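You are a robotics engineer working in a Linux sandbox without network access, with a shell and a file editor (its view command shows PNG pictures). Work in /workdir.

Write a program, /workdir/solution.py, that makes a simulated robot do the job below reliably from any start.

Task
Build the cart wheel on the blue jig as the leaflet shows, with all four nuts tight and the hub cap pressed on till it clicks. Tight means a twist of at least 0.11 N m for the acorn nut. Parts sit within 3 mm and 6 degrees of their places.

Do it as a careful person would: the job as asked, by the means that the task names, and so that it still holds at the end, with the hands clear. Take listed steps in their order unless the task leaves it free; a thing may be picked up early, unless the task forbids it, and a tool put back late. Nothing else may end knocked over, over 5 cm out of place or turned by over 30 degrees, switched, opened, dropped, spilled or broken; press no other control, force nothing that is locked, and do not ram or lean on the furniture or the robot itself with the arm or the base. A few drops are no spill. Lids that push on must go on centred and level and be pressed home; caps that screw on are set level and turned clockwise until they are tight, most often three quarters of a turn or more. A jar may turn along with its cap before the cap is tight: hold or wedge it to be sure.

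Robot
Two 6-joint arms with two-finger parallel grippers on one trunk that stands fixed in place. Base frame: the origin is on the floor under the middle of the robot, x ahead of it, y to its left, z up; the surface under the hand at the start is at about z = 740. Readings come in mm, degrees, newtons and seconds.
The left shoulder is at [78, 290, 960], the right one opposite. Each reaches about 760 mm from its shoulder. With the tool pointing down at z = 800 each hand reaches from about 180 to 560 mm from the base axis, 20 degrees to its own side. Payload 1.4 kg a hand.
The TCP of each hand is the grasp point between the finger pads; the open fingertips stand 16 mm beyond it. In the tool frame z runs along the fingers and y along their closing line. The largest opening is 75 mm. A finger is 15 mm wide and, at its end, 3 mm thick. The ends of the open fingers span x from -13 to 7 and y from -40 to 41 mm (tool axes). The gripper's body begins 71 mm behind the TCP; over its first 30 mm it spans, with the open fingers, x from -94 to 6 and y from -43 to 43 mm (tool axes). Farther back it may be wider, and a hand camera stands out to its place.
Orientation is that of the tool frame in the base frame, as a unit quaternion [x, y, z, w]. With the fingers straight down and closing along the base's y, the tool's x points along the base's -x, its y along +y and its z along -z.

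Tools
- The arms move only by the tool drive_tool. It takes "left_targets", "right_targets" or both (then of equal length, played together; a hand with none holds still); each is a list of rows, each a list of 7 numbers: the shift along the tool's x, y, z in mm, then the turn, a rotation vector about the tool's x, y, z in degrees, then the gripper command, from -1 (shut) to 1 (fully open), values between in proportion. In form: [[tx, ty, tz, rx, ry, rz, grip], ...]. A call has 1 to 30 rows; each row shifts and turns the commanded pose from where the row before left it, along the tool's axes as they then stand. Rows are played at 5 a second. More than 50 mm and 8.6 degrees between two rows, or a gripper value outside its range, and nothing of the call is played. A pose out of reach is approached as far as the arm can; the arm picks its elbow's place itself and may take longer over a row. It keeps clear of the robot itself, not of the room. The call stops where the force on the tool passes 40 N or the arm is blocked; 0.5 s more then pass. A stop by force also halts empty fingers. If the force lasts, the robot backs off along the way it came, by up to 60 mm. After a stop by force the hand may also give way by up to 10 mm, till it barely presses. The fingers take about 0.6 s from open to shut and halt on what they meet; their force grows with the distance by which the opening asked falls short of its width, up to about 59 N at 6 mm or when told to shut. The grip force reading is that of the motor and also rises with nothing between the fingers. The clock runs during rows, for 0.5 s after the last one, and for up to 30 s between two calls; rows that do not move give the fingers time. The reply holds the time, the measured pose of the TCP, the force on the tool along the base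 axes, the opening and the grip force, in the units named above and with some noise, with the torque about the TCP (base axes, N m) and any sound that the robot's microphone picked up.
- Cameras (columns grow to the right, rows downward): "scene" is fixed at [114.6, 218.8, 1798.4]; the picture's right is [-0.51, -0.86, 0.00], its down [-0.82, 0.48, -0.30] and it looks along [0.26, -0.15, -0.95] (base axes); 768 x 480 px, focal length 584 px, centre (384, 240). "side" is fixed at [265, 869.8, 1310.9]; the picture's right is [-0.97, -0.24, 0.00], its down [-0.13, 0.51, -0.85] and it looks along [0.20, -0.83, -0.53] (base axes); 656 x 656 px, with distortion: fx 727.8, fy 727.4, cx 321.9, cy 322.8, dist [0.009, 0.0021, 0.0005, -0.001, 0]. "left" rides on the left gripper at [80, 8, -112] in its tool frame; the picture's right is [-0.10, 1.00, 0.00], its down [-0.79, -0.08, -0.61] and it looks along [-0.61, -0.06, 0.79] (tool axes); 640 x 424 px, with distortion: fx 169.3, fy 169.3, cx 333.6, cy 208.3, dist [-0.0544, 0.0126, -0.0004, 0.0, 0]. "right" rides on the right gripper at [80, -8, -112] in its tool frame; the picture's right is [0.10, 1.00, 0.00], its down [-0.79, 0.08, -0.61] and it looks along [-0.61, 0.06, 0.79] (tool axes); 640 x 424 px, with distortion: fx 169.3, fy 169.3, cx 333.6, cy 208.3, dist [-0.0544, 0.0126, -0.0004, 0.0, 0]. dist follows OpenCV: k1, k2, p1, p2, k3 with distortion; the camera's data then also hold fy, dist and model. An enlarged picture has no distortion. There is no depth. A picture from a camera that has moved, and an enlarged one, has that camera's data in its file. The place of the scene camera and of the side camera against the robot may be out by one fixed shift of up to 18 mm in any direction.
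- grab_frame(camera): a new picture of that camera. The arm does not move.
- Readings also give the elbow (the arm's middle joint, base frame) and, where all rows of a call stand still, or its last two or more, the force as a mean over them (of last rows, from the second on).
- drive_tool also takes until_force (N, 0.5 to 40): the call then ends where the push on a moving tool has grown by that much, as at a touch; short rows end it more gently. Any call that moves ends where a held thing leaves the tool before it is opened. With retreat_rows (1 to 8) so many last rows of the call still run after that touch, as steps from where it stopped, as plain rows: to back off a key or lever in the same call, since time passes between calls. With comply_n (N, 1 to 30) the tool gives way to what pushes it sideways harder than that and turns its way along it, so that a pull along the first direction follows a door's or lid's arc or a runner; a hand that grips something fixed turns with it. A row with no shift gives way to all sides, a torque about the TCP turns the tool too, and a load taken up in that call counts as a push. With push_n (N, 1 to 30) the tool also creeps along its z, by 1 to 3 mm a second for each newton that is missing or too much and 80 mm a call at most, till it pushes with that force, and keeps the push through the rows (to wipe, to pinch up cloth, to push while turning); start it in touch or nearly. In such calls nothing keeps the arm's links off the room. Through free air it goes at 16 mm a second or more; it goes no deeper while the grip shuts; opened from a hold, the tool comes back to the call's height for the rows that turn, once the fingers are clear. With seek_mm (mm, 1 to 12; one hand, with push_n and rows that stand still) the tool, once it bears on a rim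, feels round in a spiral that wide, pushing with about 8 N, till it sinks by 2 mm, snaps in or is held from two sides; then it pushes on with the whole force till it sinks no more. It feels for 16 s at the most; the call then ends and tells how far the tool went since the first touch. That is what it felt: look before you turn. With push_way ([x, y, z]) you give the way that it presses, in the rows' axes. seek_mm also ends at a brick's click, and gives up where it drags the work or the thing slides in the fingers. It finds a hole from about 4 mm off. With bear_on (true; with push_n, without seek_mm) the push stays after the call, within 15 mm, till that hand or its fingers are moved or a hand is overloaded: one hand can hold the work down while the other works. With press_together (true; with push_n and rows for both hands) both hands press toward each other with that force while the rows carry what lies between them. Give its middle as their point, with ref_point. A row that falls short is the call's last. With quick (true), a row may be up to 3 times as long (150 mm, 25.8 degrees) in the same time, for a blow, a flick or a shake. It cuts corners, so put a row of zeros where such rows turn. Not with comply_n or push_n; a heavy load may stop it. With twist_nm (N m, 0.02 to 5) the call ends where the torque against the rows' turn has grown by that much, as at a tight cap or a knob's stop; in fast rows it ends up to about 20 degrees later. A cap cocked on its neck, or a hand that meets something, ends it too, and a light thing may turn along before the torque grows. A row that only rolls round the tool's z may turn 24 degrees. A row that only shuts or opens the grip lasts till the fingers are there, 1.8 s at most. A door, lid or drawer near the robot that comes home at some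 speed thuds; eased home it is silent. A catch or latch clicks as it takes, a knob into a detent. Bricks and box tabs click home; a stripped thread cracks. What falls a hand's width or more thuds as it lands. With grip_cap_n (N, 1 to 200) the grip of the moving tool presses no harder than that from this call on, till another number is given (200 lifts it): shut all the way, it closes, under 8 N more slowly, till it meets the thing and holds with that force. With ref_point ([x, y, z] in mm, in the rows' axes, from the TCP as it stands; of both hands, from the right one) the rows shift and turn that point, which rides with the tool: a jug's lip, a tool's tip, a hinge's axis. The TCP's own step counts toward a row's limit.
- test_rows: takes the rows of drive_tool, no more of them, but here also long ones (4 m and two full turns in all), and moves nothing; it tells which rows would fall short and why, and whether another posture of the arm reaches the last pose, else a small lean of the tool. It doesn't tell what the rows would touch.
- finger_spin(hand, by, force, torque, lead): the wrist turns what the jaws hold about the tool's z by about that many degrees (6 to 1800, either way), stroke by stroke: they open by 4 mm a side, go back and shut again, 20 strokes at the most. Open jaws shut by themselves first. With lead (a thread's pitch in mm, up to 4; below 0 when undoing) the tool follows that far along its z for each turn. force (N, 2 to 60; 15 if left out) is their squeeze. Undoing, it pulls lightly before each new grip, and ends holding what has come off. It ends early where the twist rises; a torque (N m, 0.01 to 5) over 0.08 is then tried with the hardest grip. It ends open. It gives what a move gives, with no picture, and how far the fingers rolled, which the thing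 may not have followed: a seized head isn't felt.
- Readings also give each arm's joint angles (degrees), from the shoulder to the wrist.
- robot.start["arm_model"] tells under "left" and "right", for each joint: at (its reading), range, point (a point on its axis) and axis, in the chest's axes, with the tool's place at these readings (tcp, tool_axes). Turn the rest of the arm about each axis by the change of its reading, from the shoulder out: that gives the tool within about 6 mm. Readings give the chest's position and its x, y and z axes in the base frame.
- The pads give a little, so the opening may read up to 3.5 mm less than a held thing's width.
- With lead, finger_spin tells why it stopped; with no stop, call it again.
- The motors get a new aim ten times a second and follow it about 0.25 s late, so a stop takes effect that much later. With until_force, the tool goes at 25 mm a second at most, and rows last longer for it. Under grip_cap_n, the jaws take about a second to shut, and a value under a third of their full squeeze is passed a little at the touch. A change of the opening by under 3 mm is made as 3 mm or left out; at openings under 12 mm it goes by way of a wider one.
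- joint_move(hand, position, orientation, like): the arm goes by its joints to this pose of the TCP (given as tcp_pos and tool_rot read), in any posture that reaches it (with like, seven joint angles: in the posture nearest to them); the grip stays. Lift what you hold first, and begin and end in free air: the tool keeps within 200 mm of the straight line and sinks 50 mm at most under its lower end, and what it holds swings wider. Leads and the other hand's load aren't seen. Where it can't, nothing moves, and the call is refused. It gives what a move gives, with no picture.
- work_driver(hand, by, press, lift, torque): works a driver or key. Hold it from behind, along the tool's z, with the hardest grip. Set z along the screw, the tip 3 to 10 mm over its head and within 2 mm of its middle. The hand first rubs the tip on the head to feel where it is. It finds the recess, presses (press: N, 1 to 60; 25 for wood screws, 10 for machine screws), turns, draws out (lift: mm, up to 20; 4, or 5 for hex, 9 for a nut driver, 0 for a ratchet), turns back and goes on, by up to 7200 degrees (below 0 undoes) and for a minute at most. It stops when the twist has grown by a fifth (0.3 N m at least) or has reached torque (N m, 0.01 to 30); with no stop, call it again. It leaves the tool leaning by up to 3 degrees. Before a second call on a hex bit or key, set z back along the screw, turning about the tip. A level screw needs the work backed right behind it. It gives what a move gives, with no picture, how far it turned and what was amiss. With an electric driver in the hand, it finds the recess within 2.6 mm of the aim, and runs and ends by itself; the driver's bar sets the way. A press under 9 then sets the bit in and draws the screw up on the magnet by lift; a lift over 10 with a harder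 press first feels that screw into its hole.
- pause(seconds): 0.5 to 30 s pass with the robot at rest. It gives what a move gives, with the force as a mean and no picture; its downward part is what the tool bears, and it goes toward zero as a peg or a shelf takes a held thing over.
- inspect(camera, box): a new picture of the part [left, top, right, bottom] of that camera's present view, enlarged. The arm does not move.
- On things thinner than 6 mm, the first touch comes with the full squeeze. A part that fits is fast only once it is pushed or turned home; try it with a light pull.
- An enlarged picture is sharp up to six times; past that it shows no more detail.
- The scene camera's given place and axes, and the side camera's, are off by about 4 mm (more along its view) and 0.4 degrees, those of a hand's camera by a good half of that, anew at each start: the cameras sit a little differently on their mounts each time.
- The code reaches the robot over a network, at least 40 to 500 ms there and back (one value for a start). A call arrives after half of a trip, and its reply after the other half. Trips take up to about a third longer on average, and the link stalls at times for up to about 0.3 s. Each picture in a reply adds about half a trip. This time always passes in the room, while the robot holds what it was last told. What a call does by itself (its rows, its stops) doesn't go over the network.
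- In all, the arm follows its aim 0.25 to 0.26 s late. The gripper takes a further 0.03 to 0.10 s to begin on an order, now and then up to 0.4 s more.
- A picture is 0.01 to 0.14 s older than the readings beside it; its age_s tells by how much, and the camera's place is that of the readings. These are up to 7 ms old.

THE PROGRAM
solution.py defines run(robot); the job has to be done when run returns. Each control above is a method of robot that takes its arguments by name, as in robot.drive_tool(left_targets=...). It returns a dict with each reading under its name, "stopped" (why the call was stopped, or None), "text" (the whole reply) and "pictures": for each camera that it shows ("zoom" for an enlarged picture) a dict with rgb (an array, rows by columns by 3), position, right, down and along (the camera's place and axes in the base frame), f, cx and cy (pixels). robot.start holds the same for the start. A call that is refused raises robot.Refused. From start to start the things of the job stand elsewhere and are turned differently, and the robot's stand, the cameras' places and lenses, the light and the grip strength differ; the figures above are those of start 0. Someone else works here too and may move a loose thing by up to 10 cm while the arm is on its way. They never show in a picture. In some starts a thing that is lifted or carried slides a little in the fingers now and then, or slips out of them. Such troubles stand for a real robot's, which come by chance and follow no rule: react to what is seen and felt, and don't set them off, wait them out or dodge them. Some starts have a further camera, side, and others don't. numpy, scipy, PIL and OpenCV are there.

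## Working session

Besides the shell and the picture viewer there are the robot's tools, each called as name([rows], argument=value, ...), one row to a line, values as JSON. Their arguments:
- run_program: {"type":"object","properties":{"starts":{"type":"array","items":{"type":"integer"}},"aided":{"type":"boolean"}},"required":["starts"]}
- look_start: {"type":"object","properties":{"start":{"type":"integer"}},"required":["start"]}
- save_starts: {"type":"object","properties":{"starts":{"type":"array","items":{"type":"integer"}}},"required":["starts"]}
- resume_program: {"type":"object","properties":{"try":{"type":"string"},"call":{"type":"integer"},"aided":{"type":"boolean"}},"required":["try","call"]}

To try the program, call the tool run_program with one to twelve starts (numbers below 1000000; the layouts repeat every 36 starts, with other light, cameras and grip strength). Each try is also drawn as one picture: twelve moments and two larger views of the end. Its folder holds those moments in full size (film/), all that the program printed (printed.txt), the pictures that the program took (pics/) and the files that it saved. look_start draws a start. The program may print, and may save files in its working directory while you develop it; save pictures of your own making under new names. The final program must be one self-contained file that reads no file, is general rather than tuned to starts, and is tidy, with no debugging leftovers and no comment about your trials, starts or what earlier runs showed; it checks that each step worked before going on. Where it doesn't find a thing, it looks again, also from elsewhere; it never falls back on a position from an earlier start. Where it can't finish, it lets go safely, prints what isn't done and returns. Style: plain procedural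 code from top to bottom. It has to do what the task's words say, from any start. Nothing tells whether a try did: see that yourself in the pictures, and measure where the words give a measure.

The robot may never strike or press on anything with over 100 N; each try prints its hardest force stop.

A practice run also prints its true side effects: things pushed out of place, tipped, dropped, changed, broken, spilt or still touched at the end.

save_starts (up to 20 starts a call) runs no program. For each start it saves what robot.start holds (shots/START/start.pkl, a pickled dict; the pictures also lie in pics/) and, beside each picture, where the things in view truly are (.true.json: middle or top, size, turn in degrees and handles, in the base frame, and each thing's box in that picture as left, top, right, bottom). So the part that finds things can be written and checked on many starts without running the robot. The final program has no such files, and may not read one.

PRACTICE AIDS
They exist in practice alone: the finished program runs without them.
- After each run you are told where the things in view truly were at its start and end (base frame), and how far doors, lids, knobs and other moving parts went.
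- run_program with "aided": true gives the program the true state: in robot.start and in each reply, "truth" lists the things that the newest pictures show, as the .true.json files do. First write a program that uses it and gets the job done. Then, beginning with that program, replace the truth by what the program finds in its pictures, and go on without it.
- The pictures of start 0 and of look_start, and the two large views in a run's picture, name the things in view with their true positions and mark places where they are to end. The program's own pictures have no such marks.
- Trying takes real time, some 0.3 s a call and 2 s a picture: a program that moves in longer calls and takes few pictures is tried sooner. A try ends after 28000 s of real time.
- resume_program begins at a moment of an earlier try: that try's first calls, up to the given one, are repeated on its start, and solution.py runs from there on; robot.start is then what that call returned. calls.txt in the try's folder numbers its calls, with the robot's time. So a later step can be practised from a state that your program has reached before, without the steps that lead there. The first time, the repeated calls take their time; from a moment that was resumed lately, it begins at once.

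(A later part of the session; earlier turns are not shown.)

```bash
cd /workdir && cat src/p3_vision.py src/p4_shapes.py
```

```text
# ---------------------------------------------------------------- seeing

def camera_frame(picture):
    u, _, v = np.linalg.svd(np.array([picture['right'], picture['down'], picture['along']]).T)
    return pose(u @ v, picture['position'])


def pixels(view, points):
    """Array positions of points given in the camera's frame."""
    return points[..., :2] / np.maximum(points[..., 2:], 1.0) * view['f'] + view['centre']


def look(hand, point, span):
    """An enlarged picture, about span wide at the point; None if the point is out of sight."""
    arm = arms[hand]
    lens = arm['lens']
    seen = apply(inv(hand_pose(hand) @ arm['mount']), point)
    ray = seen[:2] / max(seen[2], 1.0)
    r2 = min(ray @ ray, 4.0)
    middle = ray * (1 + lens['k'][0] * r2 + lens['k'][1] * r2 ** 2) * lens['f'] + lens['centre']
    if not ((middle > 0) & (middle < lens['size'])).all():
        return None
    half = lens['size'] / 2 * np.clip(span * lens['f'] * norm(seen) / seen[2] ** 2 / lens['size'][0], 1 / 6, 0.99)
    middle = np.clip(middle, half, lens['size'] - half)
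    return picture_of(hand, [int(v) for v in (*(middle - half), *(middle + half))])


def picture_of(hand, box):
    arm = arms[hand]
    picture = world['robot'].inspect(camera=hand, box=box)['pictures']['zoom']
    return {'hand': hand, 'pose': hand_pose(hand), 'mount': arm['mount'], 'width': arm['width'], 'slopes': {},
            'rgb': picture['rgb'], 'f': picture['f'], 'centre': np.array([picture['cx'], picture['cy']]) - 0.5}


def eye_of(view):
    return view['pose'] @ view['mount']


def in_picture(view, spots, border=3):
    return ((spots > border) & (spots < np.array(view['rgb'].shape[1::-1]) - 1 - border)).all(-1)


def sample(image, spots):
    spots = spots.astype('f4')
    return cv2.remap(image, spots[..., 0], spots[..., 1], cv2.INTER_LINEAR)


def slopes(view, blur):
    if blur not in view['slopes']:
        image = cv2.GaussianBlur(np.sqrt(view['rgb'].astype('f4') + 8) * 16, (0, 0), blur)
        view['slopes'][blur] = (cv2.Sobel(image, -1, 1, 0, scale=blur / 8), cv2.Sobel(image, -1, 0, 1, scale=blur / 8))
    return view['slopes'][blur]


def contrast(view, blur, spots, normals):
    """Strength of the picture's edges at the spots, as far as they run square to the normals."""
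    gx, gy = (sample(image, spots) for image in slopes(view, blur))
    nx, ny = normals[..., :1].astype('f4'), normals[..., 1:].astype('f4')
    return np.maximum(norm(gx * nx + gy * ny, axis=-1) - 0.7 * norm(gy * nx - gx * ny, axis=-1), 0)


def outline(shape, eye, spacing):
    """Points and tangents along a shape's edges, seen from the eye (all in the shape's frame)."""
    points, tangents = [], []
    for x, y, r, z in shape['rings']:
        n = int(np.clip(2 * np.pi * r / spacing, 10, 120))
        a = (np.arange(n) + 0.5) * 2 * np.pi / n
        points.append(np.c_[x + r * np.cos(a), y + r * np.sin(a), np.full(n, z)])
        tangents.append(np.c_[-np.sin(a), np.cos(a), np.zeros(n)])
    for x, y, *profile in shape['profiles']:
        (r, z), (dr, dz) = np.transpose(profile[:-1]), np.diff(profile, axis=0).T
        n = int(np.clip(2 * np.pi * r.mean() / spacing, 10, 120))
        a = (np.arange(n)[:, None] + 0.5) * 2 * np.pi / n
        facing = ((eye[0] - x) * np.cos(a) + (eye[1] - y) * np.sin(a) - r) * dz - (eye[2] - z) * dr > 0
        turn, corner = np.nonzero(facing[:, 1:] != facing[:, :-1])
        a, r, z = a[turn, 0], r[corner + 1], z[corner + 1]
        points.append(np.c_[x + r * np.cos(a), y + r * np.sin(a), z])
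        tangents.append(np.c_[-np.sin(a), np.cos(a), np.zeros(len(a))])
    lines = list(shape['lines'])
    for x, y, r, low, high in shape['sides']:
        towards = np.arctan2(eye[1] - y, eye[0] - x)
        aside = np.arccos(min(1, r / np.hypot(eye[0] - x, eye[1] - y)))
        for a in (towards - aside, towards + aside):
            lines.append([np.array([x + r * np.cos(a), y + r * np.sin(a), z]) for z in (low, high)])
    for x, y, z, r in shape['balls']:
        away = np.array([x, y, z]) - eye
        right = unit(np.cross(away, [0, 0, 1]))
        up = unit(np.cross(right, away))
        a = np.linspace(0.2, np.pi - 0.2, int(np.clip(np.pi * r / spacing, 5, 30)))[:, None]
        points.append([x, y, z] + r * (np.cos(a) * right + np.sin(a) * up))
        tangents.append(np.cos(a) * up - np.sin(a) * right)
    for a, b in lines:
        n = int(np.clip(norm(b - a) / spacing, 2, 24))
        points.append(a + (np.arange(n)[:, None] + 1) / (n + 1) * (b - a))
        tangents.append(np.tile(unit(b - a), (n, 1)))
    return np.vstack(points), np.vstack(tangents)


def hidden(points, eye, shape, margin):
    """Which points the shape, grown by the margin, hides from the eye (all in the shape's frame)."""
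    way = eye - points + 1e-7
    out = np.zeros(len(points), bool)
    if shape['tubes']:
        x, y, inner, outer, low, high = np.array(shape['tubes'], float).T
        ox, oy, dx, dy, dz = points[:, :1] - x, points[:, 1:2] - y, way[:, :1], way[:, 1:2], way[:, 2:]
        flat = dx ** 2 + dy ** 2
        middle = -(ox * dx + oy * dy) / flat
        nearest = ox ** 2 + oy ** 2 - middle ** 2 * flat
        half = np.sqrt(np.maximum((outer + margin) ** 2 - nearest, 0) / flat)
        a, b = (low - margin - points[:, 2:]) / dz, (high + margin - points[:, 2:]) / dz
        enter = np.maximum(np.maximum(np.minimum(a, b), middle - half), 0)
        leave = np.minimum(np.minimum(np.maximum(a, b), middle + half), 1)
        farthest = nearest + flat * np.maximum((enter - middle) ** 2, (leave - middle) ** 2)
        out |= ((leave > enter) & ((inner == 0) | (farthest > (inner - margin) ** 2))).any(1)
    for planes in shape['hulls']:
        rate = way @ planes[:, :3].T
        cross = (margin - planes[:, 3] - points @ planes[:, :3].T) / rate
        out |= np.where(rate > 0, cross, 1).min(1) > np.where(rate < 0, cross, 0).max(1)
    return out


def place_of(thing, views=()):
    """A thing's pose. That of a held thing is kept against its hand."""
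    if not thing['holder']:
        return thing['pose']
    own = [view['pose'] for view in views if view['hand'] == thing['holder']]
    return (own[0] if own else hand_pose(thing['holder'])) @ thing['pose']


def visible_edges(view, thing, views, screens, spacing=7):
    """World points, pixel places and pixel normals of the edges of a thing that the view shows."""
    eye, place = eye_of(view), place_of(thing, views)
    local_eye = apply(inv(place), eye[:3, 3])
    points, tangents = outline(thing['shape'], local_eye, spacing * norm(local_eye) / view['f'])
    shown = ~hidden(points, local_eye, thing['shape'], -0.2)
    points, tangents = apply(place, points[shown]), tangents[shown] @ place[:3, :3].T
    seen = apply(inv(eye), points)
    spots = pixels(view, seen)
    shown = in_picture(view, spots) & (seen[:, 2] > 20)
    for other in screens:
        if other is not thing and shown.any():
            back = inv(place_of(other, views))
            shown[shown] = ~hidden(apply(back, points[shown]), apply(back, eye[:3, 3]), other['shape'],
                                   other['shape']['margin'])
    along = unit(pixels(view, seen + 0.05 * tangents @ eye[:3, :3]) - spots)[shown]
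    return points[shown], spots[shown], np.c_[-along[:, 1], along[:, 0]]


def nearest_edges(view, spots, normals, reach):
    """Distance along each normal to the likeliest edge, and how sure that edge is."""
    steps = np.arange(-2 * reach - 2, 2 * reach + 3) / 2
    blur = 1.0 if reach < 5 else 1.5 if reach < 10 else 2.5
    g = contrast(view, blur, spots[:, None] + steps[:, None] * normals[:, None], normals[:, None])
    peak = (g[:, 1:-1] >= g[:, 2:]) & (g[:, 1:-1] > g[:, :-2])
    score = peak * np.minimum(g[:, 1:-1], 10) * np.exp(-0.85 * (steps[1:-1] / reach) ** 2)
    rows, best = np.arange(len(g)), score.argmax(1) + 1
    before, top, after = g[rows, best - 1], g[rows, best], g[rows, best + 1]
    distance = steps[best] + 0.25 * np.clip((before - after) / (before - 2 * top + after - 1e-9), -1, 1)
    return distance, np.clip(top / 2.2 - 0.6, 0, 1) * peak.any(1)


def pose_rows(frame, points, pull):
    """Change of the pixel distances for a small twist of the frame that carries the points."""
    pull = pull @ frame[:3, :3]
    return np.hstack([pull, np.cross(apply(inv(frame), points), pull) * RAD])


def fit(views, things, free, screens=(), reaches=(10, 6, 3, 2, 2)):
    """Lays the things' edges on those of the views.

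    free lists (view or thing, six spreads): these poses are corrected in place. Each thing is told as 'match'
    which share of its edges was found, and as 'count' how many were in sight.
    """
    before = [item['pose'].copy() for item, _ in free]
    spreads = block_diag(*(np.diag(spread) if np.ndim(spread) == 1 else spread for _, spread in free))
    firm = inv(spreads @ spreads.T + 1e-6 * np.eye(len(spreads)))
    screens = [*things, *screens, *(fingers_of(view) for view in views)]
    for reach in reaches:
        found = []
        for view, (index, thing) in itertools.product(views, enumerate(things)):
            others = [s for s in screens if not (s['kind'] == thing['kind'] == 'fingers')]
            points, spots, normals = visible_edges(view, thing, views, others)
            if not len(points):
                continue
            eye = eye_of(view)
            seen = apply(inv(eye), points)
            pull = np.c_[normals, -(normals * seen[:, :2]).sum(1) / seen[:, 2]] * view['f'] / seen[:, 2:]
            pull = pull @ eye[:3, :3].T
            rows = np.zeros((len(points), len(firm)))
            for k, (item, _) in enumerate(free):
                if item is thing:
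                    rows[:, 6 * k:6 * k + 6] = pose_rows(place_of(thing, views), points, pull)
                elif 'hand' in item:
                    sign = int(item['hand'] == thing['holder']) - int(item is view)
                    rows[:, 6 * k:6 * k + 6] = sign * pose_rows(item['pose'], points, pull)
            found.append((rows, *nearest_edges(view, spots, normals, reach), np.full(len(points), index)))
        if not found:
            break
        rows, distance, sure, owner = (np.concatenate(column) for column in zip(*found))
        back = -np.concatenate([untwist(inv(start) @ item['pose']) for start, (item, _) in zip(before, free)])
        step, scale = np.zeros(len(firm)), max(reach / 3, 0.8)
        for _ in range(6):
            weight = 0.3 * sure / (1 + ((distance - rows @ step) / scale) ** 2) ** 2 / scale ** 2
            step = np.linalg.solve(rows.T @ (rows * weight[:, None]) + firm, rows.T @ (weight * distance) + firm @ back)
        for k, (item, _) in enumerate(free):
            item['pose'] = item['pose'] @ twist(step[6 * k:6 * k + 6])
    for index, thing in enumerate(things):
        good = (sure * (abs(distance - rows @ step) < 1.3))[owner == index] if found else []
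        thing['count'], thing['match'] = len(good), float(np.sum(good) / max(len(good), 8))


def sweep(views, things, shifts, screens=(), blur=2.0):
    """How well the things' edges show in the views for each of the shifts (world axes)."""
    total, count = np.zeros(len(shifts)), 0
    screens = [*things, *screens, *(fingers_of(view) for view in views if things[0]['kind'] != 'fingers')]
    for view in views:
        edges = [visible_edges(view, thing, views, screens) for thing in things]
        points, _, normals = (np.vstack(column) for column in zip(*edges))
        keep = np.linspace(0, len(points) - 1, min(len(points), 90)).astype(int)
        count += len(keep)
        back = inv(eye_of(view))
        for first in range(0, len(shifts) if len(keep) else 0, 2000):
            spots = pixels(view, apply(back, points[keep]) + shifts[first:first + 2000, None] @ back[:3, :3].T)
            total[first:first + 2000] += np.minimum(contrast(view, blur, spots, normals[keep]) / 6, 1).sum(1)
    return total / max(count, 12)


def grid(*axes):
    """Shifts on a grid; each axis is (direction, reach, step)."""
    ranges = [np.arange(-int(reach / step), int(reach / step) + 1) * step for _, reach, step in axes]
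    return np.stack(np.meshgrid(*ranges), -1).reshape(-1, len(axes)) @ np.array([way for way, _, _ in axes], float)


def level_grid(reach, step):
    return grid(((1, 0, 0), reach, step), ((0, 1, 0), reach, step))


def across_grid(view, point, reach, step):
    """Shifts square to the ray from the view's eye to the point."""
    ray = unit(point - eye_of(view)[:3, 3])
    right = unit(np.cross(ray, eye_of(view)[:3, 1]))
    return grid((right, reach, step), (np.cross(ray, right), reach, step))


def best_shift(views, things, shifts, screens=(), blur=2.0):
    scores = sweep(views, things, shifts, screens, blur) - 0.04 * norm(shifts, axis=1) / norm(shifts, axis=1).max()
    return shift(*shifts[scores.argmax()]), scores.max()


def on_plane(view, spots, height):
    """Where the rays through the spots meet the level plane at that height."""
    eye = eye_of(view)
    spots = np.atleast_2d(spots)
    rays = np.c_[(spots - view['centre']) / view['f'], np.ones(len(spots))] @ eye[:3, :3].T
    return eye[:3, 3] + rays * (height - eye[2, 3]) / np.minimum(rays[:, 2:], -0.05)


# ---------------------------------------------------------------- the shapes

def shape(rings=(), sides=(), tubes=(), balls=(), lines=(), hulls=(), profiles=(), margin=0.5):
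    """Edges and bodies. Rings are (r, z), sides (r, low, high), tubes (inner, outer, low, high), balls (z, r);
    a profile is a chain of (r, z) along a turned surface, of which only the outline shows."""
    def centred(items):
        return [(0, 0, *item) for item in items]
    return {'rings': centred(rings), 'sides': centred(sides), 'tubes': centred(tubes), 'balls': centred(balls),
            'lines': list(lines), 'hulls': [ConvexHull(corners).equations for corners in hulls],
            'profiles': centred(profiles), 'margin': margin}


def merged(*shapes):
    out = {key: [item for one in shapes for item in one[key]] for key in shapes[0] if key != 'margin'}
    return {**out, 'margin': shapes[0]['margin']}


def moved(one, x, y):
    out = {key: [(item[0] + x, item[1] + y, *item[2:]) for item in one[key]]
           for key in ('rings', 'sides', 'tubes', 'balls', 'profiles')}
    out['lines'] = [(a + [x, y, 0], b + [x, y, 0]) for a, b in one['lines']]
    out['hulls'] = [np.c_[p[:, :3], p[:, 3] - p[:, :2] @ [x, y]] for p in one['hulls']]
    return {**out, 'margin': one['margin']}


def corners(count, across, z, turn=0.0):
    a = (turn + (np.arange(count) + 0.5) * 360 / count) * RAD
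    r = across / 2 / np.cos(np.pi / count)
    return np.c_[r * np.cos(a), r * np.sin(a), np.full(count, z)]


def loop(points):
    return [(points[i - 1], points[i]) for i in range(len(points))]


def hexagon(across, low, high):
    """A six-sided prism with its flats towards x."""
    foot, top = corners(6, across, low), corners(6, across, high)
    return shape(lines=loop(foot) + loop(top) + list(zip(foot, top)), hulls=[np.vstack([foot, top])])


def bore(r, low, high):
    return [(r + 1, high), (r, high), (r, low), (r + 1, low)]


def at_studs(one):
    return merged(*(moved(one, x, y) for x, y in STUDS))


STUDS = [(x, y) for x in (28.28, -28.28) for y in (-28.28, 28.28)]
POST_TOP, PIN_TOP = 40.5, 72.3
PLATE = corners(4, 170, 10.0)
DISH = [(55, 0.4), (61.7, 0.4), (62.65, 1.4), (62.65, 13.25), (69.7, 13.25), (69.9, 14.6), (69.3, 15.4), (60.8, 15.4),
        (59.3, 12.8), (59.3, 3)]
WASHER = [(4.8, 3), (4.4, 2.6), (4.4, 0.4), (4.8, 0), (9.07, 0), (9.47, 0.4), (9.47, 2.6), (9.07, 3)]
SEAL = [(10, 0), (15.1, 0), (16.06, 1), (16.06, 6.8), (15.1, 7.8), (7.2, 7.8), (6.37, 6.9), (6.37, 0)]
CAP = [(10, 0), (19.9, 0), (20.3, 0.4), (20.3, 27.7), (19.5, 30.7), (5, 30.7)]
SHOULDER = [(101.3, 32.2), (98.9, 34.9), (92, 39.9), (65.1, 41.5), (62.9, 39.2)]

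SHAPES = {
    'jig': merged(
        shape(rings=[(4.1, PIN_TOP), (10, 12.8)], sides=[(5.9, 13, 70)], tubes=[(0, 5.9, 0, 71)],
              lines=loop(PLATE) + loop(corners(4, 170, 1.0)), hulls=[np.vstack([PLATE, corners(4, 170, 0.0)])]),
        at_studs(shape(rings=[(12.03, POST_TOP)], sides=[(12.03, 10, POST_TOP)], tubes=[(7.3, 12.03, 0, POST_TOP)],
                       lines=loop(corners(6, 13.55, POST_TOP, 30)))),
        *(moved(shape(lines=loop(corners(6, 10, 13.8))), x, y) for x in (72, -72) for y in (72, -72))),
    'bolt': merged(hexagon(13.05, 0.75, 5.3), shape(rings=[(2.95, 22.2)], sides=[(3.95, 6, 20)], tubes=[(0, 3.85, 0, 20.5)])),
    'lower bearing': shape(rings=[(16.5, 2), (12.6, 12), (7.8, 12)], sides=[(14, 4, 11)],
                           tubes=[(6.2, 14, 0, 11.2), (6.2, 16.5, 0, 2)]),
    'upper bearing': shape(rings=[(14, 0.7), (16.55, 11.5), (11.8, 12), (8.55, 12), (6.7, 12)], sides=[(14, 1, 9)],
                           tubes=[(6.2, 14, 0.7, 11.2), (6.2, 16.5, 10.3, 11.5)]),
    'spacer': shape(rings=[(9.3, 1.2), (9.3, 28), (6.15, 28.1)], sides=[(9.3, 2, 27)], tubes=[(6.15, 9.3, 1.2, 28)]),
    'red rim half': merged(
        shape(rings=[(70, 1.9), (62.4, 32.5), (14.05, 52.7)], sides=[(16.5, 36, 51)],
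              tubes=[(60, 69.5, 0, 1.9), (14.05, 62.4, 0, 32.5), (14.05, 16.5, 0, 52)]),
        at_studs(shape(rings=[(4.75, 33.5)]))),
    'tyre': shape(profiles=[SHOULDER + [(r, 42 - z) for r, z in SHOULDER[::-1]] + SHOULDER[:2]],
                  tubes=[(63, 101, 10, 32), (63, 91, 2.8, 39.2), (65.3, 72, 1, 41)]),
    'white rim half': merged(
        shape(rings=[(17.5, 3)], profiles=[DISH, bore(17.5, 0, 3)],
              tubes=[(17.7, 62, -0.6, -0.4), (59.6, 62.4, 1.2, 13), (60.4, 62.4, 12, 14.5), (60.9, 69.6, 13.4, 15.2)]),
        at_studs(shape(rings=[(4.75, 3)], profiles=[bore(4.75, 0, 3)]))),
    'washer': shape(profiles=[WASHER + WASHER[:2]], sides=[(9.47, 0, 3)], tubes=[(4.6, 9.3, 0.3, 2.7)]),
    'nut': merged(hexagon(14.15, 0, 16), shape(balls=[(16.2, 6.5)], tubes=[(0, 5.5, 0, 20)])),
    'seal': shape(profiles=[SEAL], rings=[(16.06, 6.9)], sides=[(16.06, 1, 6.8)], tubes=[(6.5, 15.9, 0.8, 7)]),
    'cap': shape(profiles=[CAP], sides=[(20.3, 1, 26.7)], tubes=[(0, 20, 0.4, 27.7), (0, 19.3, 1, 30.6)]),
}
BUILT_SHAPES = {
    'white rim half': merged(shape(rings=[(17.5, 3)], profiles=[DISH],
                                   tubes=[(17.7, 62, 0, 2.8), *(tube[2:] for tube in SHAPES['white rim half']['tubes'][1:])]),
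                             at_studs(shape(rings=[(4.75, 3)]))),
}

# One finger in the hand's frame, y counted from its pad: the tip, the part behind it, and its edges in the picture.
CORNER = np.array([4.0, 0, 16.8])
KNUCKLE = [[4.4, 0, -10.2], [4.4, 7.6, -10.2], [-30.5, 0, -10.2], [-29, 7.6, -10.2]]
FINGER = [np.array([[4, 0, 16.9], [4.6, 2.5, 16.9], [-7.6, 0, 16.4], [-7.6, 2.5, 16.4], *KNUCKLE]),
          np.array([*KNUCKLE, [5, 0, -58], [5, 27, -52], [-70, 0, -58], [-66, 27, -52]])]
FINGER_EDGE = np.array([[4.67, 12.16, -22], [4.34, 7.56, -10.24], [4.6, 2.45, 16.93], [3.44, 0, 16.93],
                        [-7.57, -0.04, 16.44], [-28.56, 0.35, -8]])
PALM = np.array(list(itertools.product((-94, 8), (-50, 50), (-71, -190))), float)


def thing_of(kind, place, holder=None):
    return {'kind': kind, 'shape': SHAPES[kind], 'pose': place, 'holder': holder}


def both_fingers(points, width):
    return [(points + [0, width / 2, 0]) * [1, s, 1] for s in (1, -1)]


def finger_shape(width):
    return shape(lines=[edge for points in both_fingers(FINGER_EDGE, width) for edge in loop(points)[1:]])


def fingers_of(view):
    if 'fingers' not in view:
        hulls = [points for part in FINGER for points in both_fingers(part, view['width'])]
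        view['fingers'] = {'kind': 'fingers', 'holder': view['hand'], 'pose': np.eye(4),
                           'shape': shape(hulls=[*hulls, PALM], margin=0.7)}
    return view['fingers']


def hand_points(hand, width):
    """Points all over the fingers, the palm and the camera."""
    camera = arms[hand]['mount']
    bodies = [*(points for part in FINGER for points in both_fingers(part, width)), PALM,
              apply(camera, list(itertools.product((-16, 16), (-16, 16), (-26, 6))))]
    return np.vstack([(body[:, None] + body)[np.triu_indices(8)] / 2 for body in bodies])


def clearance(points, things):
    """The least distance of the points from the things and the table."""
    least = points[:, 2].min() - TABLE
    for thing in things:
        if norm(points - thing['pose'][:3, 3], axis=1).min() > 150:
            continue
        local = apply(inv(thing['pose']), points)
        for x, y, inner, outer, low, high in thing['shape']['tubes']:
            r = np.hypot(local[:, 0] - x, local[:, 1] - y)
            gaps = [r - outer, (inner or -99) - r, low - local[:, 2], local[:, 2] - high]
            least = min(least, np.max(gaps, axis=0).min())
        for planes in thing['shape']['hulls']:
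            least = min(least, (local @ planes[:, :3].T + planes[:, 3]).max(1).min())
    return least
```

```bash
cd /workdir && cat src/p5_setup.py src/p6_survey.py
```

```text
# ---------------------------------------------------------------- getting to know the arms

def wake(robot):
    world.update(robot=robot, jig=None, loose=[], built=[], heard=[])
    for hand in SIDE:
        picture, tool = robot.start['pictures'][hand], read_tool(robot.start, hand)
        q, mount = solve_joints(hand, tool), inv(tool) @ camera_frame(picture)
        arms[hand] = {'q': q, 'aim': q, 'side': np.zeros(6), 'play': np.zeros(6), 'opening': 75.0, 'held': None,
                      'lead': np.array([-FRICTION, FRICTION]), 'errors': np.zeros(len(ERROR_SIZES)),
                      'patch': np.eye(4), 'sightings': [], 'mount': mount,
                      'lens': {'f': picture['f'], 'k': picture.get('dist', (0, 0)),
                               'centre': np.array([picture['cx'], picture['cy']]),
                               'size': np.array(picture['rgb'].shape[1::-1])}}
    take_readings(robot.start)


def heading(hand, point):
    """The direction from the arm's foot to the point."""
    return np.arctan2(point[1] - 300 * SIDE[hand], point[0] - 60) / RAD


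def within_reach(hand, point, yaw, tilt):
    """A hand pose at the point, leaning by tilt or as much more as it takes to get there."""
    poses = [pose(pointing(yaw, t), point) for t in np.arange(tilt, 56, 3)]
    return next((p for p in poses if joint_room(hand, p) > 4), poses[-1])


def raised(hand, target):
    """The target, raised until the hand and what it holds pass over all that stands on the table."""
    held = arms[hand]['held']
    lowest = apply(target, hand_points(hand, 0))[:, 2].min()
    if held:
        lowest = min(lowest, (target @ held['pose'])[2, 3])
    return shift(z=max(TABLE + 105 - lowest, 0)) @ target


def travel(hand, target, opening=None):
    """Up, over and down to the target; the other hand makes room first."""
    gap = hand_pose(OTHER[hand])[:3, 3] - target[:3, 3]
    if -gap[1] * SIDE[hand] < 165 and norm(gap[:2]) < 330:
        park(OTHER[hand])
    arms[hand]['patch'] = np.eye(4)
    stops = [hand_pose(hand)]
    for stop in (raised(hand, stops[0]), raised(hand, target), target):
        if norm(untwist(inv(stops[-1]) @ stop)) > 4:
            stops.append(stop)
    move(hand, *(stops[1:] or [target]), opening=opening)


def park(hand):
    travel(hand, pose(pointing(0, 8), (330, 380 * SIDE[hand], TABLE + 190)))


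def blue_patch(view):
    """The outline of the largest blue area."""
    tone = tones(cv2.GaussianBlur(view['rgb'], (0, 0), 1.2)) - wood_tone(view)
    mask = cv2.morphologyEx((tone[..., 2] - tone[..., 1] > 0.66).astype('u1'), cv2.MORPH_OPEN, np.ones((3, 3)))
    contours = cv2.findContours(mask, cv2.RETR_EXTERNAL, cv2.CHAIN_APPROX_SIMPLE)[0]
    hulls = [cv2.convexHull(contour) for contour in contours]
    areas = [cv2.contourArea(on_plane(view, hull[:, 0], TABLE + 10)[:, :2].astype('f4')) for hull in hulls]
    fitting = [(cv2.contourArea(hull), i) for i, hull in enumerate(hulls) if 0.4 < areas[i] / 170 ** 2 < 2.2]
    return hulls[max(fitting)[1]] if fitting else None


def onto_blue(view, hull):
    """Corrects the view's pose until the jig's plate lies on the blue area."""
    rim = apply(world['jig']['pose'], np.vstack([np.linspace(a, b, 7)[1:-1] for a, b in loop(PLATE - [0, 0, 3])]))
    start, spread, step = view['pose'], np.array([15, 15, 10, 3, 3, 4]), np.zeros(6)

    def distances(six):
        spots = pixels(view, apply(inv(start @ twist(six) @ view['mount']), rim))
        return np.array([cv2.pointPolygonTest(hull, (float(u), float(v)), True) for u, v in spots]) / 3
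    for _ in range(12):
        miss = distances(step)
        rows = np.array([(distances(step + 0.1 * e) - miss) / 0.1 for e in np.eye(6)]).T
        weight = 1 / np.sqrt(1 + miss ** 2)
        step -= np.linalg.solve(rows.T @ (rows * weight[:, None]) + np.diag(spread ** -2.0),
                                rows.T @ (weight * miss) + step / spread ** 2)
    view['pose'] = start @ twist(step)


def find_jig():
    for hand, x, y in itertools.product(SIDE, (380, 440), (120, 0, 240)):
        spot = (x, y * SIDE[hand], TABLE + 230)
        travel(hand, within_reach(hand, spot, 0, 18))
        view = picture_of(hand, [110, 20, 530, 298])
        hull = blue_patch(view)
        if hull is not None:
            middle, sides, turn = cv2.minAreaRect(on_plane(view, hull[:, 0], TABLE + 7)[:, :2].astype('f4'))
            if 130 < min(sides) and max(sides) < 230:
                world['jig'] = thing_of('jig', pose(rz(wrap(turn, 90)), (*middle, TABLE)))
                return
    raise Trouble('the blue jig was not found')


def record(view):
    """Keeps the view's measured pose for the arm's error model."""
    arm = arms[view['hand']]
    arm['sightings'].append((arm['q'].copy(), arm['play'].copy(), inv(world['jig']['pose']) @ view['pose']))
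    fit_errors(view['hand'])


def measure_fingers(hand):
    """Finds where the camera truly sits against the fingers."""
    arm = arms[hand]
    for turn in (0, 15, -15, 30):
        move(hand, within_reach(hand, (360, (480 - 2 * abs(turn)) * SIDE[hand], TABLE + 140), turn, 5))
        view = look(hand, apply(hand_pose(hand), (-5, 0, 5)), 130)
        fingers = {'kind': 'fingers', 'holder': None, 'pose': view['pose'], 'shape': finger_shape(arm['width'])}
        for reach, step, blur in ((7, 0.7, 3.0), (2, 0.25, 2.0)):
            shifts = grid(*((way, reach, step) for way in np.eye(3)))
            fingers['pose'] = best_shift([view], [fingers], shifts, blur=blur)[0] @ fingers['pose']
        fit([view], [fingers], [(fingers, [3, 3, 3, 0.15, 0.15, 0.15])])
        dbg('fingers', hand, fingers['match'], untwist(inv(view['pose']) @ fingers['pose']))  #D
        if fingers['match'] > 0.85:
            arm['mount'] = inv(fingers['pose']) @ eye_of(view)
            return
    raise Trouble(f'the {hand} camera could not measure its fingers')


def align(view, things, point, reach, screens=()):
    """Shifts the view's pose square to its ray, so that the things' edges roughly meet the picture's."""
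    step = max(2.5 * apply(inv(eye_of(view)), point)[2] / view['f'], reach / 14)
    view['pose'] = inv(best_shift([view], things, across_grid(view, point, reach, step), screens, 2.5)[0]) @ view['pose']


def calibrate(hand):
    """Measures the hand's true pose against the jig in a round of postures."""
    jig, s, arm = world['jig'], SIDE[hand], arms[hand]
    postures = [(-130, 70, 200, 0, 18), (-90, 40, 140, -35, 28), (-50, 20, 130, 30, 35), (-170, -20, 130, 25, 15),
                (-190, 110, 120, -20, 10), (-130, 230, 160, -40, 15), (-70, 330, 170, -35, 20),
                (0, 220, 140, -15, 35), (-70, 60, 125, 5, 25)]
    for x, y, z, yaw, tilt in postures:
        spot = jig['pose'][:3, 3] + [x, y * s, z]
        travel(hand, within_reach(hand, spot, heading(hand, spot) + yaw * s, tilt))
        view = look(hand, apply(jig['pose'], (0, 0, 20)), 420 if len(arm['sightings']) < 2 else 300)
        if view is None:
            continue
        guess = view['pose']
        for by_colour in ((True,) if len(arm['sightings']) < 2 else (False, True)):
            view['pose'] = guess
            hull = blue_patch(view) if by_colour else None
            if hull is not None:
                onto_blue(view, hull)
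            align(view, [jig], jig['pose'][:3, 3], 9)
            fit([view], [jig], [(view, [8, 8, 8, 3, 3, 3])], reaches=(16, 10, 6, 3, 2, 2))
            dbg('cal', hand, by_colour, jig['match'], jig['count'], untwist(inv(guess) @ view['pose']))  #D
            if jig['match'] > 0.65 and jig['count'] > 120:
                record(view)
                break
    if len(arm['sightings']) < 5:
        raise Trouble(f'the {hand} camera could not measure the jig')


def get_ready():
    for hand in SIDE:
        park(hand)
        measure_fingers(hand)
    find_jig()
    for hand in SIDE:
        calibrate(hand)
        if hand == 'left':
            foot = twist(arms[hand]['errors'][:6] * [1, 1, 0, 0, 0, 1])
            world['jig']['pose'] = inv(foot) @ world['jig']['pose']
            arms[hand]['errors'][[0, 1, 5]] = 0
            fit_errors(hand)
        park(hand)


# ---------------------------------------------------------------- finding the parts

# kind: how many there are, their colour, height of their foot and of their face, inner and outer radius, symmetry
KINDS = {
    'tyre': (1, 'dark', 0, 40, 68, 100, 0),
    'red rim half': (1, 'red', 0, 30, 0, 66, 90),
    'white rim half': (1, 'white', 0, 10, 20, 68, 90),
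    'cap': (1, 'dark', 0, 20, 0, 20, 0),
    'seal': (1, 'orange', 0, 7, 7, 16, 0),
    'lower bearing': (1, 'metal', 0, 10, 6, 16, 0),
    'upper bearing': (1, 'metal', 0, 10, 6, 16, 0),
    'spacer': (1, 'yellow', 0, 16, 0, 10, 0),
    'washer': (4, 'yellow', 17, 19, 0, 9, 0),
    'nut': (4, 'metal', 0, 12, 0, 7, 60),
    'bolt': (4, 'metal', 0, 10, 0, 7, 60),
}
LOOKOUTS = [(410, 230, 5), (410, 420, 5), (410, 50, 8), (540, 380, 22), (540, 170, 22), (330, 330, 0), (330, 110, 0),
            (480, 520, 15), (520, 20, 25)]
CELL = 2.0


def tones(rgb):
    """Brightness, redness and blueness, all as logarithms."""
    r, g, b = np.moveaxis(np.log(rgb.astype('f4') + 10), -1, 0)
    return np.stack([(r + g + b) / 3, r - g, b - g], -1)


def colour_share(tone, colour):
    """How much tones, taken against that of the wood, are of the colour (0 to 1)."""
    def above(value, level, width):
        return np.clip((value - level) / width + 0.5, 0, 1)
    light, red, blue = np.moveaxis(tone, -1, 0)
    grey = above(blue - red, 0.3, 0.2)
    return {'dark': grey * above(-light, 0.35, 0.3),
            'white': grey * above(light, 0.1, 0.2),
            'metal': np.maximum(grey, above(-light, 0.8, 0.3)),
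            'red': above(red, 0.25, 0.2) * above(blue, 0.1, 0.2),
            'orange': above(red, 0.15, 0.12) * above(-blue, 0.05, 0.15),
            'yellow': above(-blue, 0.2, 0.16),
            'wood': above(-abs(blue), -0.22, 0.1) * above(-abs(red), -0.14, 0.08)}[colour]


def wood_tone(view):
    tone = tones(view['rgb'][::4, ::4]).reshape(-1, 3)
    warm = (tone[:, 1] > 0.08) & (tone[:, 1] < 0.45) & (tone[:, 2] < -0.15)
    return np.median(tone[warm] if warm.sum() > 200 else tone, axis=0)


def silhouette_mask(view, things):
    """The parts of the picture that these things, the fingers and the palm cover."""
    mask = np.zeros(view['rgb'].shape[:2], 'u1')
    bodies = [apply(view['pose'], p) for part in FINGER for p in both_fingers(part, view['width'])]
    bodies.append(apply(view['pose'], PALM * [1, 1, 0] + [0, 0, -71]))
    for thing in things:
        if thing['kind'] == 'jig':
            bodies.append(apply(thing['pose'], np.vstack([PLATE, corners(4, 172, 0.0), corners(4, 80, 60.0)])))
        for x, y, _, outer, low, high in thing['shape']['tubes']:
            bodies.append(apply(thing['pose'], np.vstack([corners(16, 2 * outer + 5, z) for z in (low, high)]) + [x, y, 0]))
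    for body in bodies:
        seen = apply(inv(eye_of(view)), body)
        if seen[:, 2].min() > 10:
            cv2.fillConvexPoly(mask, cv2.convexHull(pixels(view, seen).astype('i4')), 1)
    return cv2.dilate(mask, np.ones((3, 3)))


def table_map(view, known):
    """The picture as a map of the table: the cells' places, tones against the wood, and which cells lie open to view."""
    eye, cells = eye_of(view), np.arange(-380, 380, CELL)
    ground = np.stack(np.meshgrid(cells + eye[0, 3] + 80, cells + eye[1, 3], [TABLE + 10], indexing='ij'), -1)[:, :, 0]
    spots = pixels(view, apply(inv(eye), ground))
    tone = sample(tones(cv2.GaussianBlur(view['rgb'], (0, 0), 0.7)), spots) - wood_tone(view)
    wood = (colour_share(tone, 'wood') > 0.5) & (tone[..., 0] > -0.55) & in_picture(view, spots)
    _, labels, stats, _ = cv2.connectedComponentsWithStats(cv2.morphologyEx(wood.astype('u1'), cv2.MORPH_OPEN, np.ones((7, 7))))
    table = np.zeros(wood.shape, 'u1')
    if len(stats) > 1:
        cv2.fillConvexPoly(table, cv2.convexHull(cv2.findNonZero((labels == 1 + stats[1:, 4].argmax()).astype('u1'))), 1)
    return ground, tone, table * (sample(silhouette_mask(view, known), spots) == 0).astype('f4')


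def candidates(view, kind, known):
    """Places on the table where the picture has the kind's colour in about its size, best first."""
    _, colour, _, face, inner, outer, _ = KINDS[kind]
    ground, tone, open_ground = table_map(view, known)
    radius = np.hypot(*np.meshgrid(*[np.arange(-int(outer / CELL) - 14, int(outer / CELL) + 15) * CELL] * 2))
    body, around = (radius >= inner) & (radius <= outer), (radius >= outer + 9) & (radius <= outer + 22)

    def mean(values, area, least):
        kernel = (area / area.sum()).astype('f4')
        return (cv2.filter2D((values * open_ground).astype('f4'), -1, kernel)
                / np.maximum(cv2.filter2D(open_ground, -1, kernel), least))
    share = colour_share(tone, colour)
    if colour == 'metal':
        usual = cv2.medianBlur(np.clip(128 + 64 * tone, 0, 255).astype('u1'), 2 * int(outer) + 1) / 64 - 2
        share = np.clip(norm((tone - usual) * [1, 2, 2], axis=-1) / 0.3 - 0.3, 0, 1)
    score = mean(share, body, 0.9) - 1.5 * mean(share, around, 0.5)
    score *= (mean(colour_share(tone, 'wood'), around, 0.3) > 0.55) & (norm(ground - ground.mean((0, 1)), axis=-1) < 260)
    peaks = (score > (0.2 if outer < 12 else 0.35)) & (score == cv2.dilate(score, np.ones((11, 11))))
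    eye = eye_of(view)[:3, 3]
    return [eye + (ground[i, j] - eye) * (eye[2] - TABLE - face) / (eye[2] - TABLE - 10)
            for i, j in sorted(np.argwhere(peaks), key=lambda at: -score[at[0], at[1]])[:9]]


def locate(views, thing, reach, screens=(), turn=None, rise=6):
    """Corrects the pose of an upright thing, which lies within reach, rise and turn of where it is thought to be."""
    size, symmetry = KINDS[thing['kind']][5:]
    turn = symmetry / 2 if turn is None else turn
    start, eye = thing['pose'], eye_of(views[0])
    ray = unit(start[:3, 3] - eye[:3, 3])
    depth = apply(inv(eye), start[:3, 3])[2]
    step, far = max(2.2 * depth / views[0]['f'], reach / 14), np.hypot(reach, rise)
    shifts = across_grid(views[0], start[:3, 3], far, step)[:, None] + grid((ray, far, step * depth / (size + 5)))
    slack = min(step * depth / (size + 5) / 2, far)
    shifts = shifts[(norm(shifts[..., :2], axis=-1) < reach + slack) & (abs(shifts[..., 2]) < rise + slack)]
    trials = []
    for yaw in np.arange(-turn, turn + 0.1, 4 if size > 50 else 10) if symmetry else [0]:
        thing['pose'] = start @ pose(rz(yaw))
        step_by, score = best_shift(views, [thing], shifts, screens)
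        trials.append((score, step_by @ thing['pose']))
    thing['pose'] = max(trials, key=lambda trial: trial[0])[1]
    fit(views, [thing], [(thing, [3, 3, rise / 2, 0.7, 0.7, 6 if symmetry else 0])], screens, reaches=(7, 4, 3, 2, 2))
    return thing['match']


def identify(hand, spot, like):
    """The part that best explains a picture of the spot, of those that look somewhat like that kind; and by how much."""
    colour, size = KINDS[like][1], KINDS[like][5]
    view, trials = look(hand, spot, 3.4 * size + 30), [{'match': 0}, {'match': 0}]
    for kind, (_, own_colour, foot, _, _, outer, _) in KINDS.items():
        if view and 0.35 < outer / size < 2.8 and (own_colour == colour or {own_colour, colour} == {'orange', 'yellow'}):
            trials.append(thing_of(kind, pose(at=(*spot[:2], TABLE + foot))))
            locate([view], trials[-1], 8 + outer / 5, everything(), rise=8)
    dbg('identify', spot, [(t['kind'], round(t['match'], 2), t['count']) for t in trials[2:]])  #D
    second, best = sorted(trials, key=lambda thing: thing['match'])[-2:]
    return best, best['match'] - second['match']


def everything():
    return [world['jig'], *world['built'], *world['loose']]


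def missing():
    have = [thing['kind'] for thing in everything()] + [arm['held']['kind'] for arm in arms.values() if arm['held']]
    return [kind for kind in KINDS if have.count(kind) < KINDS[kind][0]]


def is_new(spot):
    return all(norm(spot[:2] - thing['pose'][:2, 3]) > 14 for thing in world['loose'])


def note(thing):
    if thing['kind'] in missing() and is_new(thing['pose'][:3, 3]):
        thing['pose'] = pose(rz(yaw_of(thing['pose'])), (*thing['pose'][:2, 3], TABLE + KINDS[thing['kind']][2]))
        world['loose'].append(thing)


def scan(hand, checked):
    """Adds the missing parts that the hand's camera sees from where it is. Doubtful ones get a closer look."""
    view, tried, doubts = picture_of(hand, [90, 0, 550, 305]), [], []
    for kind, (_, colour, _, _, _, outer, _) in KINDS.items():
        for spot in candidates(view, kind, everything()) if kind in missing() else []:
            if kind in missing() and is_new(spot) and all(norm(spot[:2] - at) > 14 or was != colour for at, was in tried):
                tried.append((spot[:2], colour))
                thing, margin = identify(hand, spot, kind)
                if thing['match'] > (0.62 if outer < 50 else 0.5) and margin > 0.1:
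                    note(thing)
                elif thing['match'] > 0.38:
                    doubts.append((thing['match'], spot, kind))
    for _, spot, kind in sorted(doubts, key=lambda doubt: -doubt[0]):
        above = np.array([spot[0] - 10, spot[1], TABLE + 95])
        target = within_reach(hand, above, heading(hand, above), 18)
        if kind in missing() and is_new(spot) and merit(hand, target, 75, everything()) > -30:
            if sum(norm(spot[:2] - at) < 14 for at in checked) < 2:
                checked.append(spot[:2])
                travel(hand, target, 75)
                thing, _ = identify(hand, spot, kind)
                if thing['match'] > 0.55:
                    note(thing)


def survey(near=None, wanted=None):
    """Looks over the table from one lookout after the other, until nothing wanted is missing."""
    spots = [(hand, np.array([x, y * SIDE[hand], TABLE + 225]), tilt) for x, y, tilt in LOOKOUTS for hand in SIDE]
    if near is not None:
        spots.sort(key=lambda spot: norm(spot[1][:2] - near[:2]))
    checked = []
    for hand, spot, tilt in spots:
        if not any(kind == wanted or wanted is None for kind in missing()):
            return
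        travel(hand, within_reach(hand, spot, 0, tilt), 75)
        scan(hand, checked)
```

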